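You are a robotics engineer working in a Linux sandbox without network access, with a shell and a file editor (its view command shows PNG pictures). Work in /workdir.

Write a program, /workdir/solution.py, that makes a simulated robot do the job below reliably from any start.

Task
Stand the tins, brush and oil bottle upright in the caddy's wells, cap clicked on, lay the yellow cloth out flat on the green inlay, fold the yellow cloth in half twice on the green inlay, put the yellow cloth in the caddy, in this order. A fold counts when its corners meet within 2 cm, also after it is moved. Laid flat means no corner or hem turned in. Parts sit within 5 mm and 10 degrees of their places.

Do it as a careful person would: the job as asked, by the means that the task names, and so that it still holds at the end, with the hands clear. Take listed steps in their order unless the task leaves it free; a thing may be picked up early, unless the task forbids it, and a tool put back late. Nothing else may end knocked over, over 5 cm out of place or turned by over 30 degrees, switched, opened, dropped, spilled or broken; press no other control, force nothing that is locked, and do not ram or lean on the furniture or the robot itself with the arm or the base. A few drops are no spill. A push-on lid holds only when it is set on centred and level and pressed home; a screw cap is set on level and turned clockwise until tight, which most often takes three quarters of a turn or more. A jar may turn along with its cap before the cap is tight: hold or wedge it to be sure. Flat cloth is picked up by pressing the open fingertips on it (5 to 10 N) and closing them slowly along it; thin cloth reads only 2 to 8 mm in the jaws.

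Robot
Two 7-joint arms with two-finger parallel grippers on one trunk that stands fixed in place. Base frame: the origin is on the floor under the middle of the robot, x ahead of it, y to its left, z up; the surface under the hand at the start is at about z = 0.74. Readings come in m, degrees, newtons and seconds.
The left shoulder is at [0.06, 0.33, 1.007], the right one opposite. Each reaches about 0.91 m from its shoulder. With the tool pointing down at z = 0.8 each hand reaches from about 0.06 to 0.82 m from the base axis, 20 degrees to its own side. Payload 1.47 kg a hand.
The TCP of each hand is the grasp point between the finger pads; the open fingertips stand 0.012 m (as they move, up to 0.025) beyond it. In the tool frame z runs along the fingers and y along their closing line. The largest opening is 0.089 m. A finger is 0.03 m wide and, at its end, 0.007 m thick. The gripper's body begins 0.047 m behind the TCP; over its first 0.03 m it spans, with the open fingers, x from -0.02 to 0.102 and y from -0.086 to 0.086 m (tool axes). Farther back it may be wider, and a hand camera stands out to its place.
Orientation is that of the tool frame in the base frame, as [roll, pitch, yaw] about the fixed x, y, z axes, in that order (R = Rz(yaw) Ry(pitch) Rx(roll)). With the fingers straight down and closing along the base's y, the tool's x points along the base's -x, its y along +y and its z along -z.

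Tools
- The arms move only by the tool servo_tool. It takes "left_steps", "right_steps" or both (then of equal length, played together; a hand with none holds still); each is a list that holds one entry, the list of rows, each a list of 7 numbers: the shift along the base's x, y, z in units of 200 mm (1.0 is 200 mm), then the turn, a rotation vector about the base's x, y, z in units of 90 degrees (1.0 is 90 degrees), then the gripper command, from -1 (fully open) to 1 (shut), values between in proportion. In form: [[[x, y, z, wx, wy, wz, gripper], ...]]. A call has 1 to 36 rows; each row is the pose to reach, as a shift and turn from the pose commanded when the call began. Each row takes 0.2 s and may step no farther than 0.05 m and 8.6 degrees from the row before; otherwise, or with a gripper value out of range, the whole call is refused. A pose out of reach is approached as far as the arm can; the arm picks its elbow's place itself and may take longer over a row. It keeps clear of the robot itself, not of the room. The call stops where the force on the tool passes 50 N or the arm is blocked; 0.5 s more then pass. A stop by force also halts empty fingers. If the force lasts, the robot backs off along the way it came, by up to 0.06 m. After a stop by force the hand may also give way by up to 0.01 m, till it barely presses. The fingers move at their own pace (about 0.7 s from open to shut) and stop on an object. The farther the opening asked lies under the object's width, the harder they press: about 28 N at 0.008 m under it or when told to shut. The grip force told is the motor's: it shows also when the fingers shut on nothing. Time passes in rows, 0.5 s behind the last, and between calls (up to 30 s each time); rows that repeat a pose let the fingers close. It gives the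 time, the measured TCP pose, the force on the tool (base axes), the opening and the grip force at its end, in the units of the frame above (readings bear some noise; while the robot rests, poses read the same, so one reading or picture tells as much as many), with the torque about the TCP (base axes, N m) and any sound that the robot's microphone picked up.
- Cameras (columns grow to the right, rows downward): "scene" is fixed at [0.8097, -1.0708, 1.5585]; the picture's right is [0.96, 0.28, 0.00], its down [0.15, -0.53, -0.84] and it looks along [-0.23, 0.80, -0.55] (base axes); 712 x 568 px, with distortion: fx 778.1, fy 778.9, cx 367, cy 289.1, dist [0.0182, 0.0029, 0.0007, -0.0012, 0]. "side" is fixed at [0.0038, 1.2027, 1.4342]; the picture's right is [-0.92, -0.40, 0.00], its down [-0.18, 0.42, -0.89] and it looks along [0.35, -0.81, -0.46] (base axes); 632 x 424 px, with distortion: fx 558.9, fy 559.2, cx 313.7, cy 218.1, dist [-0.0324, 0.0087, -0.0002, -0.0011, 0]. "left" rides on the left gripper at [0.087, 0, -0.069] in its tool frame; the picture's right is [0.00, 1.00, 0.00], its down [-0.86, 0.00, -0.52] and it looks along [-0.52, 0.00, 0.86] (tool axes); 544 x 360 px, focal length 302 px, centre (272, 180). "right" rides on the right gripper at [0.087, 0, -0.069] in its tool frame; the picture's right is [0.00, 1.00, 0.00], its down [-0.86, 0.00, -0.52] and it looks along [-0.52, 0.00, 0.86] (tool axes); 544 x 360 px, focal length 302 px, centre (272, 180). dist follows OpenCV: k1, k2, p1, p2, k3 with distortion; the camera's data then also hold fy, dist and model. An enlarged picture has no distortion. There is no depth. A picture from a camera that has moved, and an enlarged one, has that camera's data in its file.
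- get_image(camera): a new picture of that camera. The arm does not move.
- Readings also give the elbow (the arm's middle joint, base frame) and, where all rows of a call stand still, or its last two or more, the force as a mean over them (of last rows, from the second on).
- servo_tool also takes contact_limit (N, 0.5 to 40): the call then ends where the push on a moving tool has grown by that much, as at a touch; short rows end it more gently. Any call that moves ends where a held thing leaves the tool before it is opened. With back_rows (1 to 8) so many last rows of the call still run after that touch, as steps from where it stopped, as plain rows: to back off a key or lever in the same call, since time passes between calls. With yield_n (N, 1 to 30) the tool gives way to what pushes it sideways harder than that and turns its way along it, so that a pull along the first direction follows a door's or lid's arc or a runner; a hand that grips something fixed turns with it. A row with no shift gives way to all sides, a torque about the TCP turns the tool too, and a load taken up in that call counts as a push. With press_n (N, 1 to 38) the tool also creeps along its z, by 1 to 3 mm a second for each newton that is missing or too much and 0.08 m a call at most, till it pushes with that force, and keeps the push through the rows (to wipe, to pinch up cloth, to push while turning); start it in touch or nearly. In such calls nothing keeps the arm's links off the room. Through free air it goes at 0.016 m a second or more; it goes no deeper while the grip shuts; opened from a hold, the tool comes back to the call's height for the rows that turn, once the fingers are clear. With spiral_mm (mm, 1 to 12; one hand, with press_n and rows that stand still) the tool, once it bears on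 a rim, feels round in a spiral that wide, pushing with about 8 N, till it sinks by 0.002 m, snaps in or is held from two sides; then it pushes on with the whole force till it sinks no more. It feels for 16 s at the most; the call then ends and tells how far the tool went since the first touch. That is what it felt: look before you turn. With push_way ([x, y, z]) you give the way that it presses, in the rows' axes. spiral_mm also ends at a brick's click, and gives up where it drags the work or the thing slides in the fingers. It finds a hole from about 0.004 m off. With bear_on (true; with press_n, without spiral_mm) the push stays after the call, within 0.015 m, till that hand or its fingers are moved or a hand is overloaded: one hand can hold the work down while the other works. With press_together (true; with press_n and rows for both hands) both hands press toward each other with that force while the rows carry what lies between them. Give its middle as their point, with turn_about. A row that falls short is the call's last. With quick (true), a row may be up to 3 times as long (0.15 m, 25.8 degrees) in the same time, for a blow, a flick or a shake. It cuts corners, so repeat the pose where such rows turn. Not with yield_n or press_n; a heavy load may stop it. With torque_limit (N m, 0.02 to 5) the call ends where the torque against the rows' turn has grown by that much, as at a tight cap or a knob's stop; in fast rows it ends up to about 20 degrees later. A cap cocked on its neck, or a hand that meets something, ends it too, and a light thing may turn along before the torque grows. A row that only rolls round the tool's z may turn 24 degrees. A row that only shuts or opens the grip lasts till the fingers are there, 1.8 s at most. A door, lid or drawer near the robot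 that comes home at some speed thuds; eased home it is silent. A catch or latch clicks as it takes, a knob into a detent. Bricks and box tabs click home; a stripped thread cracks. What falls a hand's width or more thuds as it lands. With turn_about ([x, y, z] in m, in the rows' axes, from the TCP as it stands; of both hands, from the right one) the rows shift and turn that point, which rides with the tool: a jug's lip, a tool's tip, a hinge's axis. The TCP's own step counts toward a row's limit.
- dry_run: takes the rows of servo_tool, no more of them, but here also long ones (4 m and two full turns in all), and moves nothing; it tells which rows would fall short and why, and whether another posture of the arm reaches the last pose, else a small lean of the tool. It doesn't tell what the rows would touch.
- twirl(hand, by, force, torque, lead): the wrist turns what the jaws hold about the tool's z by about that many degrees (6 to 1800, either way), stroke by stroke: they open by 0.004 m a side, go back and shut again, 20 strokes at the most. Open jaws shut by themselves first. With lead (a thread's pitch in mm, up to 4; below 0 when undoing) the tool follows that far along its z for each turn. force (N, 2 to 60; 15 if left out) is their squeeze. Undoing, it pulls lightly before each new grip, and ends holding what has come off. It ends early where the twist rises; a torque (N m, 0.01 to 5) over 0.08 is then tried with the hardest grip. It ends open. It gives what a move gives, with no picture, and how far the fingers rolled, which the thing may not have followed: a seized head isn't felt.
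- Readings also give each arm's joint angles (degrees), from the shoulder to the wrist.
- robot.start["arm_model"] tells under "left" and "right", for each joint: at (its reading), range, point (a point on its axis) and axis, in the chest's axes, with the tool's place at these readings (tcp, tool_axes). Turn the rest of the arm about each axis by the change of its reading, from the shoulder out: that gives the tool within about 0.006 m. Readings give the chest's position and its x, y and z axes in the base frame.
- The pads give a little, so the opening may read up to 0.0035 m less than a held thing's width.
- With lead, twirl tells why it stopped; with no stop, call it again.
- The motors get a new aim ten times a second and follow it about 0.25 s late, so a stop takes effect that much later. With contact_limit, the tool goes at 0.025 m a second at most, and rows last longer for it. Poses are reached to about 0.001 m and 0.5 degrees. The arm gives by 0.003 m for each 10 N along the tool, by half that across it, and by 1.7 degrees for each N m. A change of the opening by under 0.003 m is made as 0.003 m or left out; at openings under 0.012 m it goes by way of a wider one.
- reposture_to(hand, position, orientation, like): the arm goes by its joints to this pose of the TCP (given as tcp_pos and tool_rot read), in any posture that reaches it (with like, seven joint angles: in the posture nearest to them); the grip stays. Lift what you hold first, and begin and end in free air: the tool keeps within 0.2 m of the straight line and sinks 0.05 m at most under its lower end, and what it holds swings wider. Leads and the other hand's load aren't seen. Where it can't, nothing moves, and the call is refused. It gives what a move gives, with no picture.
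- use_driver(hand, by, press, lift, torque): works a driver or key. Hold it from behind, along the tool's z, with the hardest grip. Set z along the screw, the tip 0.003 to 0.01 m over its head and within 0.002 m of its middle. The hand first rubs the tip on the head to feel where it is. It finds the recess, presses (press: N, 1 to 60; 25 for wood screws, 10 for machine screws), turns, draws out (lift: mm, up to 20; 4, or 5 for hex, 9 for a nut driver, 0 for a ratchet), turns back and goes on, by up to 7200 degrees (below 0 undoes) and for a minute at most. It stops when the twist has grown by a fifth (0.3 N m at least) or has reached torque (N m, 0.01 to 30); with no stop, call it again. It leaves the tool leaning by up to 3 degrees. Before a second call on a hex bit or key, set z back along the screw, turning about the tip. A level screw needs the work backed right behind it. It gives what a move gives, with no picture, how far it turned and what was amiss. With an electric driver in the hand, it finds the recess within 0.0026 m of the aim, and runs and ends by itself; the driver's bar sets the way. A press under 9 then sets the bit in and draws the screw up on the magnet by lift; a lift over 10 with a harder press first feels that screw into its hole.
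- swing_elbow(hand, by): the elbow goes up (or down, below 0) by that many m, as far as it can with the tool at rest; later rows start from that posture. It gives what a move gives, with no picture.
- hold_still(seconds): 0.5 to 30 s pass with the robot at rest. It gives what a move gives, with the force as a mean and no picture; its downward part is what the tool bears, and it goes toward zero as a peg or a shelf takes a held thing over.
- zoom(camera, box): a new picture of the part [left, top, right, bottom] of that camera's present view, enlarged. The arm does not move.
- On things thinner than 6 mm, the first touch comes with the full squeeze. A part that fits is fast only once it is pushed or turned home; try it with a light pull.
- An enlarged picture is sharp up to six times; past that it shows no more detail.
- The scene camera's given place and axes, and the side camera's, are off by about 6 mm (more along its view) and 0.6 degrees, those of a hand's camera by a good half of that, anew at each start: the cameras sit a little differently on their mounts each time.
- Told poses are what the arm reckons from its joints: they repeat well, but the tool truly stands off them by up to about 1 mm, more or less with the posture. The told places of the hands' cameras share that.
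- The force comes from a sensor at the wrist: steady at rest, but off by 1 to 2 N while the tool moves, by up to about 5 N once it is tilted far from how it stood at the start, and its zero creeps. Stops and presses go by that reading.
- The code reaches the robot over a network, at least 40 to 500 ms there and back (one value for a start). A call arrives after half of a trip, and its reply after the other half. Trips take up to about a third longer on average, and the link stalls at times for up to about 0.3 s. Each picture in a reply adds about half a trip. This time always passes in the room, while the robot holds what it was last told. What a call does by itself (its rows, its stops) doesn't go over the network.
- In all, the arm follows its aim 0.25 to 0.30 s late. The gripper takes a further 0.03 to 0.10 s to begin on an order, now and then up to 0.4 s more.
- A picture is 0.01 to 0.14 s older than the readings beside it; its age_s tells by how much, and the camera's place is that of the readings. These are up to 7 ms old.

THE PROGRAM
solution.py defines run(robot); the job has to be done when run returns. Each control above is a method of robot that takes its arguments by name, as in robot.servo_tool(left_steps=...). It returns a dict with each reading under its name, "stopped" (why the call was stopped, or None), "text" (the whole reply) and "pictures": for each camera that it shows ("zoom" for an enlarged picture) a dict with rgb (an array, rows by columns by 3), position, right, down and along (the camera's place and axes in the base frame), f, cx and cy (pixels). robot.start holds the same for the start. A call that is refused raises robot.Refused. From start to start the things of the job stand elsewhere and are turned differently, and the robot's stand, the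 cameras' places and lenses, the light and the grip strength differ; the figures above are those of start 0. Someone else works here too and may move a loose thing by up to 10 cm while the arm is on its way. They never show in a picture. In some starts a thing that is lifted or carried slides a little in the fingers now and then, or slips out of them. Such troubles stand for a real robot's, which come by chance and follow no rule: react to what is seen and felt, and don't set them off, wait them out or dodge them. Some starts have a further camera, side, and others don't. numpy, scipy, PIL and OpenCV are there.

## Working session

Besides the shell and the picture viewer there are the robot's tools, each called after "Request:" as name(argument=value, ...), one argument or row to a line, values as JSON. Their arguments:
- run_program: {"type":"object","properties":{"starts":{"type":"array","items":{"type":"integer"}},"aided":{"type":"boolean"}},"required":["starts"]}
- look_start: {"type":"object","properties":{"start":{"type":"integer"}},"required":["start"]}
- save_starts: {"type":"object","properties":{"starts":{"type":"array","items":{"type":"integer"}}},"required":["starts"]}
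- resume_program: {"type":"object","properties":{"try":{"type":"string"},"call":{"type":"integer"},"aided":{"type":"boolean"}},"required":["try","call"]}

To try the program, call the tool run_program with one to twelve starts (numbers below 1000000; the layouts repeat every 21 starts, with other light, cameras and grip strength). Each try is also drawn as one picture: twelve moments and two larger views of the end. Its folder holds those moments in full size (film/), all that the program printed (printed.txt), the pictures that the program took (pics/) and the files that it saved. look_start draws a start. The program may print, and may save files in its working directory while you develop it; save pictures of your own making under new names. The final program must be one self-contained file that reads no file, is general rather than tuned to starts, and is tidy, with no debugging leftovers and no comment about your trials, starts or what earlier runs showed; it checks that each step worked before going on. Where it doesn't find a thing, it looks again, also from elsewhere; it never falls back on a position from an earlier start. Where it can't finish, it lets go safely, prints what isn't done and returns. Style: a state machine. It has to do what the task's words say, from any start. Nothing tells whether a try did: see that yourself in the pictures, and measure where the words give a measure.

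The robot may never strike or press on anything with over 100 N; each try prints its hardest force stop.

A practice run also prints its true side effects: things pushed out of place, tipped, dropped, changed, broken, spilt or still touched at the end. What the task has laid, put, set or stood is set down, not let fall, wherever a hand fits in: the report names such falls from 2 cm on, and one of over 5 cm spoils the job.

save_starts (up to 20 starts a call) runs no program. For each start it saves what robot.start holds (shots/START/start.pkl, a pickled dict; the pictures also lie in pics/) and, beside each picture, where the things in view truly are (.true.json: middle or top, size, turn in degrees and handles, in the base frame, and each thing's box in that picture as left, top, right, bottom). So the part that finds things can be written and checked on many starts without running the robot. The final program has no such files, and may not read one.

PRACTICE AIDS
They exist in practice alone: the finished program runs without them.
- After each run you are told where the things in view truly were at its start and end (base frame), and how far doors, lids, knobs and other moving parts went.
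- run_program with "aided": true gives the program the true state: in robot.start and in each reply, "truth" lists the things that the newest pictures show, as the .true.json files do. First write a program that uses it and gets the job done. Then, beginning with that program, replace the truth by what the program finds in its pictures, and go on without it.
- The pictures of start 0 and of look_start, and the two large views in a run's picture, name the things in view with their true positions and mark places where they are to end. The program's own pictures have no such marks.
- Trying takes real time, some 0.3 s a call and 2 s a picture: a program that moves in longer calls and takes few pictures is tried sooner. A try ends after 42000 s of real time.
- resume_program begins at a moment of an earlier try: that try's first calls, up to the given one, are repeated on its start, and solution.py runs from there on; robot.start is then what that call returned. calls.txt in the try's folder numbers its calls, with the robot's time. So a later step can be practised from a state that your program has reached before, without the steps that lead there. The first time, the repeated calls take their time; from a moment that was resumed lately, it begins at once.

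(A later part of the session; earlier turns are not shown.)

```bash
cd /workdir && cat src/70_cloth.py src/75_pincher.py
```

```text
# ----------------------------------------------------------------------------
# Seeing the inlay and the cloth
# ----------------------------------------------------------------------------

LONG, SHORT = 0.412, 0.297
FARTHEST = 0.858
# After one fold and after two: how far the corners may lie apart, and how far the top one may stand off the others.
MISFIT = {1: 0.016, 2: 0.015}
GAPE = {1: 0.0185, 2: 0.0155}
Corner = collections.namedtuple("Corner", "tip sides sharp")


def cloth_coloured(rgb):
    r, g, b, _ = shares(rgb)
    return (r - b > 0.22) & (r > g) & (r - g < 0.25)


class Inlay:
    """The green inlay: its corner nearest to the robot's right, and the lane on it that is free of other things."""

    def __init__(self, near, right, left, others):
        self.near, self.right, self.left, self.others = near, right, left, others

    @classmethod
    def find(cls, view, table):
        plan = Plan((0.15, -0.5), (1.1, 0.7), 0.002)
        points = plan.points(table)
        seen = view.sees(points)
        green, yellow = (view.sample(view.colours[name], points) > 0.5 for name in ("green", "yellow"))
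        found = pieces(opened(closed(green, 3), 4), 15000)
        if not found:
            return None
        edges = []
        for mask, valid in ((found[0], seen & ~yellow), (found[0].T, (seen & ~yellow).T)):
            first, lines = mask.argmax(0), np.arange(mask.shape[1])
            bordered = (first > 5) & valid[first - 5, lines]
            if bordered.sum() < 40:
                return None
            edges.append(np.percentile(first[bordered], 15) - 1.5)
        near, right = plan.place(edges)
        ahead, aside = points[..., 0] - near, points[..., 1] - right
        lane = (ahead > 0.01) & (ahead < 0.5) & (aside > SHORT) & (aside < 0.6)
        others = opened(lane & seen & ~found[0] & ~closed(yellow, 3), 6)
        return cls(near, right, points[others][:, 1].min(initial=right + 0.6), points[::6, ::6][others[::6, ::6]] + 0.012 * UP)

    def middle(self, span):
        """The y along which a cloth of this width is laid: well onto the inlay, as far as the right arm reaches."""
        handy = np.sqrt((FARTHEST - 0.015) ** 2 - (self.near + LONG - SHOULDER["right"][0]) ** 2) + SHOULDER["right"][1]
        return min(np.clip(handy, self.right + 0.02, self.right + 0.05) + span / 2, (self.right + self.left) / 2)

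    def overhang(self, points):
        """How far points lie beyond the lane's near, right and left border."""
        return np.array([self.near - points[:, 0].min(), self.right - points[:, 1].min(), points[:, 1].max() - self.left])

    def clearance(self, centres, radii):
        return gap_between((centres, radii), (self.others, np.full(len(self.others), 0.026))) if len(self.others) else 1.0


class Sheet:
    """The cloth as it is seen from above: its outline on the table, and the corners of that outline."""

    def __init__(self, plan, mask, whole):
        self.plan, self.mask, self.whole = plan, mask, whole
        self.area = mask.sum() * plan.cell ** 2
        self.middle = plan.place(np.argwhere(mask).mean(0))
        border = ndimage.gaussian_filter1d(plan.place(outline(mask)), 1.5, axis=0, mode="wrap")
        run = np.concatenate([[0], np.cumsum(np.linalg.norm(np.roll(border, -1, 0) - border, axis=1))])
        marks = np.arange(0, run[-1], 0.001)
        self.border = np.stack([np.interp(marks, run[:-1], c, period=run[-1]) for c in border.T], 1)

    @classmethod
    def find(cls, views, plan, level):
        """The largest yellow patch; each picture fills in what those before it do not show."""
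        picture, seen = np.zeros((*plan.shape, 3), np.uint8), np.zeros(plan.shape, bool)
        for view in views:
            laid, valid = plan.lay(view, level)
            picture[valid & ~seen] = np.clip(laid * (view.grey.mean() / view.grey), 0, 255)[valid & ~seen]
            seen |= valid
        found = pieces(opened(cloth_coloured(picture) & seen, 1), 0.006 / plan.cell ** 2)
        if not found:
            return None
        mask = ndimage.binary_fill_holes(found[0])
        return cls(plan, mask, not (mask & ~ndimage.binary_erosion(seen, iterations=5)).any())

    def corners(self):
        """The outline's outward bends; `sharp` (0 to 1) tells how much each is like one of the cloth's own."""
        border, found = self.border, []
        back, on = np.roll(border, 18, 0) - border, np.roll(border, -18, 0) - border
        cosine = (back * on).sum(1) / np.linalg.norm(back, axis=1) / np.linalg.norm(on, axis=1)
        outer = self.plan.value(self.mask, border + (back + on) / 3) > 0.5
        peaks = (cosine == ndimage.maximum_filter1d(cosine, 25, mode="wrap")) & (cosine > -0.88) & outer
        for k in np.flatnonzero(peaks):
            runs = [border[(k + s * np.arange(5, 27)) % len(border)] for s in (-1, 1)]
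            sides = np.array([unit(run[11:].mean(0) - run[:11].mean(0)) for run in runs])
            normals = np.array([across(side) for side in sides])
            feet = np.array([run.mean(0) for run in runs])
            tip = np.linalg.lstsq(normals, (normals * feet).sum(1), rcond=None)[0]
            angle = np.degrees(np.arccos(np.clip(sides[0] @ sides[1], -1, 1)))
            blunt = np.linalg.norm(border - tip, axis=1).min()
            sharp = ramp(angle, 120, 100) * ramp(angle, 20, 70) * ramp(blunt, 0.009, 0.004)
            found.append(self.squared(Corner(tip if blunt < 0.004 else border[k], sides, float(sharp))))
        return found

    def squared(self, corner):
        """A corner of the nearly open cloth that is only rounded off, taken as if it were whole."""
        k = np.argmin(np.linalg.norm(self.quad - corner.tip, axis=1))
        if corner.sharp < 0.8 and self.nearly_open and norm(self.quad[k] - corner.tip) < 0.019:
            return Corner(self.quad[k], np.array([unit(self.quad[(k + s) % 4] - self.quad[k]) for s in (-1, 1)]), 0.8)
        return corner

    def box(self):
        """The corners of the smallest rectangle round the outline: near right, near left, far left, far right."""
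        points = cv2.boxPoints(cv2.minAreaRect((1000 * self.border).astype(np.float32))) / 1000
        return np.array(sorted(points, key=lambda p: (225 + 45 - azimuth(p - points.mean(0))) % 360), float)

    def quad(self):
        """Like the box, but with each side laid along the outline."""
        sides = []
        for a, b in zip(self.box, np.roll(self.box, -1, 0)):
            share = (self.border - a) @ (b - a) / norm(b - a) ** 2
            depth = np.abs((self.border - a) @ across(unit(b - a)))
            points = self.border[(np.abs(share - 0.5) < 0.43) & (depth < 0.045)]
            if len(points) < 500 * norm(b - a):
                return self.box
            fit = cv2.fitLine((1000 * points).astype(np.float32), cv2.DIST_HUBER, 1.5, 0.01, 0.001).ravel()
            sides.append((*across(fit[:2]), across(fit[:2]) @ fit[2:] / 1000))
        return np.array([np.linalg.solve(pair[:, :2], pair[:, 2]) for pair in np.stack([np.roll(sides, 1, 0), sides], 1)])

    def point(self, ahead, aside):
        """A point by its shares of the way from the near side to the far one, and from the right to the left."""
        return np.array([(1 - ahead) * (1 - aside), (1 - ahead) * aside, ahead * aside, ahead * (1 - aside)]) @ self.quad

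    def length(self, aside=0.5):
        return norm(self.point(1, aside) - self.point(0, aside))

    def width(self, ahead=0.5):
        return norm(self.point(ahead, 1) - self.point(ahead, 0))

    def off_outline(self, xy):
        return float(np.linalg.norm(self.border - xy, axis=1).min())

    @property
    def nearly_open(self):
        return self.area > max(0.76 * LONG * SHORT, 0.93 * self.length() * self.width())

    def shortfalls(self):
        """How much is missing of the whole cloth's length and width, and at its corners beyond a mere curl."""
        return ([LONG - self.length(aside) for aside in (0.2, 0.8)] + [SHORT - self.width(ahead) for ahead in (0.3, 0.7)]
                + [self.off_outline(corner) - 0.005 for corner in self.quad])

    @property
    def flat(self):
        return self.area > 0.97 * LONG * SHORT and max(self.shortfalls()) < 0.0105

    @property
    def foldable(self):
        """Whether it is flat but for far corners that stand up, which the first fold draws out again."""
        shortfalls = self.shortfalls()
        return self.area > 0.97 * LONG * SHORT and max(shortfalls[:6]) < 0.0105 and max(shortfalls[6:]) < 0.02

    @property
    def hemmed(self):
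        """Whether it lies open but for a narrow hem that is turned in along a long side."""
        return self.area > 0.9 * LONG * SHORT and min(self.shortfalls()[2:4]) > 0.008

    @property
    def skew(self):
        """How far the far side stands to the left of the near one."""
        return (self.point(1, 0.5) - self.point(0, 0.5)) @ unit(self.point(0.5, 1) - self.point(0.5, 0))

    @property
    def doubled(self):
        """Whether it lies folded in even layers, which a pinch at its border would take together."""
        size = sorted((self.length(), self.width()))
        halves = np.array([(LONG / 2, SHORT), (SHORT / 2, LONG), (SHORT / 2, LONG / 2)])
        return self.area > 0.88 * np.prod(size) and np.abs(halves - size).max(1).min() < 0.025

    @property
    def spine(self):
        """The middle of the twice folded cloth's long side that lies ahead or to the right, and the way from it inward."""
        ends = [(0.5, 0), (0.5, 1)] if self.length() > self.width() else [(1, 0.5), (0, 0.5)]
        return self.point(*ends[0]), unit(self.point(*ends[1]) - self.point(*ends[0]))

    def misfit(self, folds, hidden=0.0):
        """How far apart the corners are after one or two folds, by how much the cloth's size is off what is due.
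        So much of its length and width may be hidden."""
        lengths, widths = ([side(share) for share in (0.1, 0.9)] for side in (self.length, self.width))
        if folds == 2 and lengths < widths:
            lengths, widths = widths, lengths
        length, width = LONG / 2 + 0.003, SHORT if folds == 1 else SHORT / 2 + 0.003
        along, aside = (max(0, weight * (max(sizes) - due), due - hidden - min(sizes))
                        for sizes, due, weight in ((lengths, length, 1), (widths, width, folds)))
        return np.hypot(2 / folds * along, aside) + (self.area < 0.93 * (length - hidden) * (width - hidden))

    def ledge(self, view, level, far):
        """How far the top layer stands back from the left side at a corner; its edge shows as a step in brightness."""
        corner = self.point(far, 1)
        along, inward = unit(self.point(1 - far, 1) - corner), unit(self.point(far, 0) - corner)
        light = np.log(view.rgb[..., :2].astype(np.float32).sum(-1) + 1)
        runs, depths, steps = np.arange(0.012, 0.075, 0.001)[:, None], np.arange(0, 0.042, 0.0005), []
        for slope in np.arange(-0.16, 0.09, 0.02):
            points = corner + runs[..., None] * along + (depths + slope * runs)[..., None] * inward
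            rise = ndimage.gaussian_filter1d(view.sample(light, np.insert(points, 2, level, axis=-1)), 1.6, axis=1, order=1)
            rise -= ndimage.gaussian_filter1d(np.clip(rise, -0.01, 0.01), 8, axis=1)
            rise = np.percentile(rise, 35, axis=0) * (np.minimum(depths - 0.001, depths + slope * runs.max()) > 0.004)
            steps.append((rise.max(), depths[rise.argmax()]))
        step, depth = max(steps)
        log('   LEDGE', round(200 * step, 2), round(1000 * depth, 1))  #DBG
        return depth if step > 0.006 else 0.0


class Patch:
    """A close picture of the cloth's border round a point, laid onto the level of that point."""

    SPAN = 0.06

    def __init__(self, view, point):
        self.plan, self.ray = Plan(point[:2] - self.SPAN, point[:2] + self.SPAN, 0.0005), point - view.position
        self.offsets = (self.plan.points(0) - point)[..., :2]
        self.picture, seen = self.plan.lay(view, point[2])
        found = pieces(closed(cloth_coloured(self.picture * (view.grey.mean() / view.grey)) & seen, 4), 4000)
        if not found:
            raise Trouble("the cloth's border was not seen from close by")
        self.mask = ndimage.binary_fill_holes(found[0])

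    def reach(self, way, beside):
        """How far the cloth at the point and beside it seems to reach that way,
        and by how much more it would for each metre of height."""
        offsets = self.offsets[self.mask]
        return np.array([(offsets[offsets @ beside > -0.018] @ way).max(), self.ray[:2] @ way / -self.ray[2]])

    def inner_edge(self):
        """How far inside the outline a sharp edge shows: that of a raised layer."""
        light = np.log(self.picture[..., :2].astype(np.float32).sum(-1) + 1)
        detail = np.abs(cv2.GaussianBlur(light, (0, 0), 1) - cv2.GaussianBlur(light, (0, 0), 2.5))
        near = self.mask & (np.linalg.norm(self.offsets, axis=-1) < 0.04)
        sharp = near & (detail > max(0.045, 5 * np.median(detail[near])))
        depths = np.sort(ndimage.distance_transform_edt(self.mask) * sharp, axis=None)
        return max(0.0, depths[-20] * self.plan.cell - 0.0015)


# ----------------------------------------------------------------------------
# Looking at the cloth, pinching it and letting it go
# ----------------------------------------------------------------------------

# Where the cloth is pinched, the azimuth along which the jaws had best close, and from how wide.
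# With `inward` the fingers have to lean that way, so that they bear on the cloth's very edge.
Pinch = collections.namedtuple("Pinch", "point way opening inward", defaults=[None])
DOWN = [0, 0, -1]


def pinching(pinch, level, face, lean):
    """The pose whose fingertips rest on both sides of the pinch's point."""
    q = pose((0, 0, 0), face, lean, pinch.opening)
    heel = -PAD * np.clip(lean / 8, -1, 1)
    q[:3] = at(pinch.point, level) - axes(q) @ [heel, 0, tip_length(pinch.opening)]
    q[:2] -= 0.008 * np.clip(lean / 15, -1, 1) * heading(face)
    return q


def swept_spheres(q):
    """The hand, with the points that its fingertips pass as they shut."""
    centres, radii = hand_spheres(q)
    swept = tip_of(q) + np.array(list(itertools.product((-PAD, PAD), np.linspace(-q[6] / 2, q[6] / 2, 9), [0]))) @ axes(q).T
    return np.vstack([centres, swept]), np.pad(radii, (0, len(swept)))


def resting(hand, q, level, by=(0.0, 0.0), opening=0.0):
    """The pose with its tips shifted, and its lowest point at a level."""
    q = moved(by_tip(hand, at(tip_of(q)[:2] + by, level + 0.003), q[3], q[4:6]), opening=opening)
    return moved(q, UP * (level - lowest(q)))


class Hold:
    """The poses in which both hands have the cloth, to be carried about as one."""

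    def __init__(self, poses, table):
        self.poses, self.table = poses, table
        left, right = (tip_of(poses[h])[:2] for h in HANDS)
< truncated lines 285-289 >
...draw."""
        turn = line - self.line
        spin, half = turning(np.radians(turn) * UP)[:2, :2], heading(line) * self.span / 2
        return {h: by_tip(h, at(xy + SIDE[h] * half, self.table + height), q[3] + turn, spin @ q[4:6] + back * heading(line + 90))
                for h, q in self.poses.items()}

    def straighten(self, xy, height):
        """Takes as much lean out of the hands as they can do without, side by side over xy."""
        leaning = self.poses
        for share in np.linspace(0, 1, 5):
            self.poses = {h: pose(q, q[3], share * q[4:6], q[6]) for h, q in leaning.items()}
            if arms_gap(*self.at(xy, height).values()) > 0.03:
                break

    def lifting(self, xy, height):
        """The stations that lift the cloth and turn it on the way to xy, till the hands stand abreast."""
        first = min(height, 0.15)
        return [self.at(self.middle + share * (xy - self.middle), first + share * (height - first),
                        self.line + share * (90 - self.line)) for share in np.linspace(0, 1, 6)]


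class Pincher:
    def __init__(self, scout):
        self.scout, self.arms, self.eyes, self.room = scout, scout.arms, scout.eyes, scout.room
        self.inlay = None

    def overview(self, xy):
        view = self.scout.view_of("left", at(xy, self.room.table), 0.48, (0, -8, -16, -24), (0,))
        if view is None:
            raise Trouble("the left hand cannot look at the inlay")
        return view

    def find_inlay(self):
        for x, y in ((-0.09, 0.3), (-0.15, 0.2), (0.0, 0.35)):
            self.inlay = Inlay.find(self.overview(self.room.caddy.top[:2] + (x, y)), self.room.table)
            if self.inlay:
                caddy = self.room.caddy
                self.inlay.right = max(self.inlay.right, *(caddy.point(*caddy.HALF * (s, 1))[1] + 0.005 for s in (-1, 1)))
                log('   inlay', self.inlay.near, self.inlay.right, self.inlay.left, len(self.inlay.others), self.room.caddy.top, self.room.caddy.yaw, self.eyes.correction['left'].tolist())  #DBG
                return
        raise Trouble("the inlay was not found")

    def look(self):
        """The cloth as it lies now, from as many places as it takes to see all of it."""
        inlay, level = self.inlay, self.room.table + 0.002
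        plan = Plan((inlay.near - 0.1, inlay.right - 0.3), (inlay.near + 0.62, inlay.right + 0.6), 0.001)
        spots = np.array([(0.17, 0.18), (0.05, 0.18), (0.3, 0.18), (0.2, -0.02), (0.2, 0.38)]) + (inlay.near, inlay.right)
        self.scout.travel({"left": viewing(at(spots[0], level), 0.48), "right": Scout.PARKED["right"]})
        views = []
        for spot in spots:
            views.append(self.overview(spot))
            sheet = Sheet.find(views, plan, level)
            if sheet and sheet.whole:
                break
        if sheet is None:
            raise Trouble("the cloth was not found")
        if len(views) == 1:
            low, high = sheet.border.min(0) - 0.015, sheet.border.max(0) + 0.015
            views.insert(0, self.eyes.zoom("left", views[0], np.array([at(low, level), at(high, level)])))
            sheet = Sheet.find(views, plan, level) or sheet
        logsheet(self, sheet, views)  #DBG
        return sheet

    def gape(self, sheet, ahead, aside):
        """How far the top layer stands up and back at a point of the cloth's right (0) or left (1) border.
        Seen from low over the cloth's middle, it seems to lie the farther out, the higher it stands."""
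        spot, patches = sheet.point(ahead, aside), []
        point, ways = at(spot, self.floor(sheet.middle) + 0.002), [unit(spot - sheet.point(*p)) for p in ((ahead, 0.5), (0.5, aside))]
        inward = -unit(ways[0] + abs(2 * ahead - 1) * ways[1])
        hand, other = HANDS if (spot + 0.24 * inward)[1] > 0 else HANDS[::-1]
        self.scout.park(other)
        for slants, faces in (((0, -15), range(-60, 61, 30)), ((62, 54, 46), azimuth(inward) + np.array([0, 10, -10]))):
            view = self.scout.view_of(hand, point, 0.3, slants, faces)
            if view is None:
                raise Trouble(f"the {hand} hand cannot look at the cloth's border")
            patches.append(Patch(self.eyes.zoom(hand, view, point + Patch.SPAN * np.vstack([np.eye(3), -np.eye(3)])), point))
        self.scout.park(hand)
        steep, low = patches
        back, shifts = steep.inner_edge(), [low.reach(*pair) - steep.reach(*pair) for pair in (ways, ways[::-1])]
        rise = max((shift + back) / max(slope, 1) for shift, slope in shifts)
        keep('gape', [(p.picture, p.mask, p.ray) for p in patches], (point, ways)); loggape(rise, back, point, shifts)  #DBG
        return np.hypot(rise, back)

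    def trails(self):
        """Whether the scene camera shows cloth at the table's edge."""
        inlay, view = self.inlay, self.eyes.look("scene")
        strip = Plan((inlay.near - 0.05, inlay.right - 0.02), (inlay.near + 0.005, inlay.left + 0.02), 0.004)
        return cloth_coloured(strip.lay(view, self.room.table)[0] * (view.grey.mean() / view.grey)).sum() > 12

    def floor(self, xy):
        """The height of what the cloth lies on."""
        return self.room.caddy.tray()[2] if self.room.caddy.over_tray(at(xy, 0)) else self.room.table

    def wrists_clear(self, poses):
        return all(norm(q[4:6]) < 50 and self.room.clearance(*wrist_spheres(h, q)) > 0.01 for h, q in poses.items())

    def stances(self, hand, pinch, turn=0.0, offs=(0,)):
        """Poses for a pinch with their costs, cheapest first; the hand has to be free to turn on by `turn`."""
        found, out, level = [], outward(hand, pinch.point), self.floor(pinch.point)
        for off, side in itertools.product(offs, (90, -90)):
            face = out + wrap(pinch.way + off + side - out)
            for lean in range(-24, 49, 6):
                q = pinching(pinch, level, face, lean)
                if pinch.inward is not None and q[4:6] @ pinch.inward < 11:
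                    continue
                if abs(face - out) < 160 and abs(face + turn - out) < 155 and in_reach(hand, q) and self.wrists_clear({hand: q}):
                    centres, radii = swept_spheres(moved(q, 0.004 * UP))
                    if min(self.room.clearance(centres, radii), self.inlay.clearance(centres, radii)) > 0.0035:
                        found.append((abs(off) / 25 + abs(lean) / 30 + (lean / 40) ** 2 + abs(face + turn / 2 - out) / 300, q))
        return sorted(found, key=lambda f: f[0])[:30]

    def holds_for(self, pinches, xy, height, offs=(0,)):
        """The handiest holds at two pinches, {hand: pinch}, that can be lifted to over xy: [(cost, hold)]."""
        turn = wrap(90 - azimuth(pinches["left"].point - pinches["right"].point))
        options = [[(cost, q, arm_spheres(h, q)) for cost, q in self.stances(h, pinches[h], turn, offs)] for h in HANDS]
        found = []
        for (a, left, first), (b, right, second) in sorted(itertools.product(*options), key=lambda o: o[0][0] + o[1][0])[:150]:
            hold = Hold({"left": left, "right": right}, self.room.table)
            gap = gap_between(first, second)
            if gap > 0.015 and all(abs(left[3] - h.poses["left"][3]) + abs(right[3] - h.poses["right"][3]) > 40 for _, h in found):
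                gap = min([gap] + [arms_gap(*poses.values()) for poses in hold.lifting(xy, height)])
                found += [(a + b + 20 * max(0, 0.04 - gap), hold)] * (gap > 0.01)
            if len(found) == 3:
                break
        return found

    def least_gap(self, way):
        rows = self.arms.rows(by_hand(way), 0.025, 12)
        return min(map(arms_gap, rows["left"], rows["right"])) if len(rows) == 2 else 1.0

    def approach(self, poses, onward=()):
        """Brings the hands to just over poses, each from its own side, if the arms can go there and onward."""
        over = {h: moved(q, 0.03 * UP) for h, q in poses.items()}
        aside = {h: drawn_in(h, moved(q, (-0.04, 0.1 * SIDE[h], 0.1))) for h, q in over.items()}
        ways = [self.scout.way_to(over, via=via) for via in (None, aside)]
        for gap, way in sorted(((self.least_gap(way), way) for way in ways), key=lambda w: -min(round(w[0], 2), 0.04)):
            log('   way gap', round(gap, 3), len(way))  #DBG
            if gap > 0.01 and self.arms.can_follow(by_hand(way + [poses, *onward])):
                self.arms.go(by_hand(way))
                return True
        return False

    def load(self, hand):
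        """The force on a hand, and the torque about its fingertips."""
        q, force = self.arms.pose(hand), self.arms.force(hand)
        return np.array([force, self.arms.read(hand, "ft_torque") - np.cross(tip_of(q) - q[:3], force)])

    def press(self, poses, force):
        """Comes down from just over poses and presses on the cloth, rocking each hand until both of its
        fingertips bear alike. Returns the reading that stands for the force."""
        arms = self.arms
        arms.go({h: [moved(q, 0.013 * UP)] for h, q in poses.items()}, step=0.012)
        idle = {h: self.load(h) for h in poses}
        reading = float(np.clip(force + np.mean([load[0, 2] for load in idle.values()]), 2, 30))
        rock = {h: np.zeros(7) for h in poses}
        arms.move({h: [moved(q, 0.005 * UP)] for h, q in poses.items()})
        for _ in range(7):
            arms.move({h: [arms.pose(h) + rock[h]] * 4 for h in poses}, press_n=reading, push_way=DOWN)
            even = True
            for h, q in poses.items():
                push, torque = self.load(h) - idle[h]
                line, lever = unit(axes(q)[:2, 1]), q[6] / 2 + 0.0035
                uneven = across(torque) @ line / (force * lever)
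                rock[h][4:6] = line * np.clip(uneven, -1, 1) * 0.9
                even &= push[2] > 0.6 * force and (abs(uneven) < 0.15 or q[6] == 0)
                log('   press', h, round(push[2], 1), round(uneven, 2), arms.pose(h)[4:6].round(2))  #DBG
            if even:
                break
        return reading

    def holds(self, hand):
        return 0.0007 < self.arms.width(hand) < 0.02 and self.arms.opening[hand] < 0.001

    def tighten(self, hands):
        """Shuts the jaws once more where the cloth has given way and left them slack."""
        arms = self.arms
        for _ in range(3):
            slack = [h for h in hands if arms.read(h, "finger_force") < 16]
            if slack:
                log('   SLACK', [(arms.width(h), float(arms.read(h, "finger_force"))) for h in slack])  #DBG
                arms.move({h: [moved(arms.pose(h), opening=opening) for opening in (0.007, 0.0, 0.0)] for h in slack})

    def nip(self, poses, force):
        """Presses the open fingertips on the cloth and shuts them slowly. Returns the reading that stands for the force."""
        arms = self.arms
        reading = self.press(poses, force)
        arms.move({h: [moved(arms.pose(h), opening=share * q[6]) for share in (*np.linspace(1, 0, 9), 0, 0)]
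                   for h, q in poses.items()}, press_n=reading, push_way=DOWN)
        self.tighten(poses)
        log('   NIP', force, [arms.width(h) for h in poses])  #DBG
        return reading

    def scoop(self, hand, q, inward, force):
        """Sweeps the cloth's edge toward the inner finger, which stays still, and squeezes it only once the
        fingertips are off the table, so that the layers do not slide on each other."""
        arms = self.arms
        reading = self.press({hand: q}, force)
        arms.move({hand: [moved(arms.pose(hand), at(inward, 0) * (q[6] - opening) / 2, opening=opening)
                          for opening in (*np.linspace(q[6], 0.014, 7), 0.014, 0.014)]}, press_n=reading, push_way=DOWN)
        raised = moved(arms.pose(hand), 0.008 * UP)
        arms.move({hand: [raised] + [moved(raised, opening=0.0)] * 2})
        self.tighten([hand])
        log('   SCOOP', arms.width(hand))  #DBG

    def unpinch(self, poses, reading):
        """Opens the pressing fingertips again, which draws the cloth out flat, and lifts them off it."""
        arms = self.arms
        arms.move({h: [moved(arms.pose(h), opening=share * q[6]) for share in (0.25, 0.5, 0.75, 1, 1, 1)]
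                   for h, q in poses.items()}, press_n=reading, push_way=DOWN)
        arms.move({h: [moved(arms.pose(h), 0.008 * UP)] for h in poses})

    def lift(self, hands, height):
        """Lifts the pinched cloth a little and tells whether all hands hold it."""
        arms = self.arms
        arms.move({h: [arms.pose(h)] * 3 for h in hands}, press_n=3, push_way=DOWN)
        arms.go({h: [moved(arms.pose(h), share * height * UP) for share in (0.4, 1)] for h in hands})
        log('   PINCH', 0.0, [arms.width(h) for h in hands], [arms.pose(h)[3:].round(3).tolist() for h in hands])  #DBG
        return all(self.holds(h) for h in hands)

    def pinch(self, poses, force, lift=0.025):
        self.nip(poses, force)
        return self.lift(poses, lift)

    def carry(self, stations, **options):
        self.arms.go(by_hand(stations), **options)
        if not all(self.holds(h) for h in stations[0]):
            raise Trouble("the cloth has slipped out")

    def lowered(self, poses, height):
        return {h: resting(h, q, self.room.table + height) for h, q in poses.items()}

    def let_go(self, hands, level, stroke=(0.0, 0.0)):
        """Opens the jaws, strokes the pinched bit down with their tips at a level, and lifts them."""
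        arms, ways = self.arms, {}
        for h in hands:
            q = arms.pose(h)
            height = max(level, lowest(q)) if arms.force(h)[2] > 8 else level
            way = [resting(h, q, height, share * np.array(stroke), 0.02) for share in (0.33, 0.67, 1)]
            ways[h] = way + [moved(way[-1], 0.05 * UP)]
        arms.move({h: [moved(arms.pose(h), opening=0.014)] for h in hands})
        arms.move(ways)

    def set_down(self, hands=HANDS):
        """Lowers what the hands hold onto the inlay, where they are, and lets go."""
        self.arms.move(by_hand([self.lowered({h: self.arms.pose(h) for h in hands}, 0.012)]), step=0.02, contact_limit=8)
        self.let_go(hands, min(lowest(self.arms.pose(h)) for h in hands))

    def bring_back(self):
        """Draws cloth that one hand or both still hold over the inlay and sets it down there."""
        arms, inlay = self.arms, self.inlay
        hands = [h for h in HANDS if self.holds(h)]
        if hands:
            if len(hands) == 1:
                self.scout.park(*(h for h in HANDS if h not in hands))
            middle = np.mean([tip_of(arms.pose(h)) for h in hands], axis=0)
            spot = np.array([inlay.near + 0.28, inlay.middle(SHORT), self.room.table + 0.09])
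            lift = UP * max(0, spot[2] - middle[2])
            arms.move({h: [by_tip(h, tip_of(arms.pose(h)) + by, arms.pose(h)[3], arms.pose(h)[4:6]) for by in (lift, spot - middle)]
                       for h in hands}, step=0.03)
            self.set_down(hands)
```

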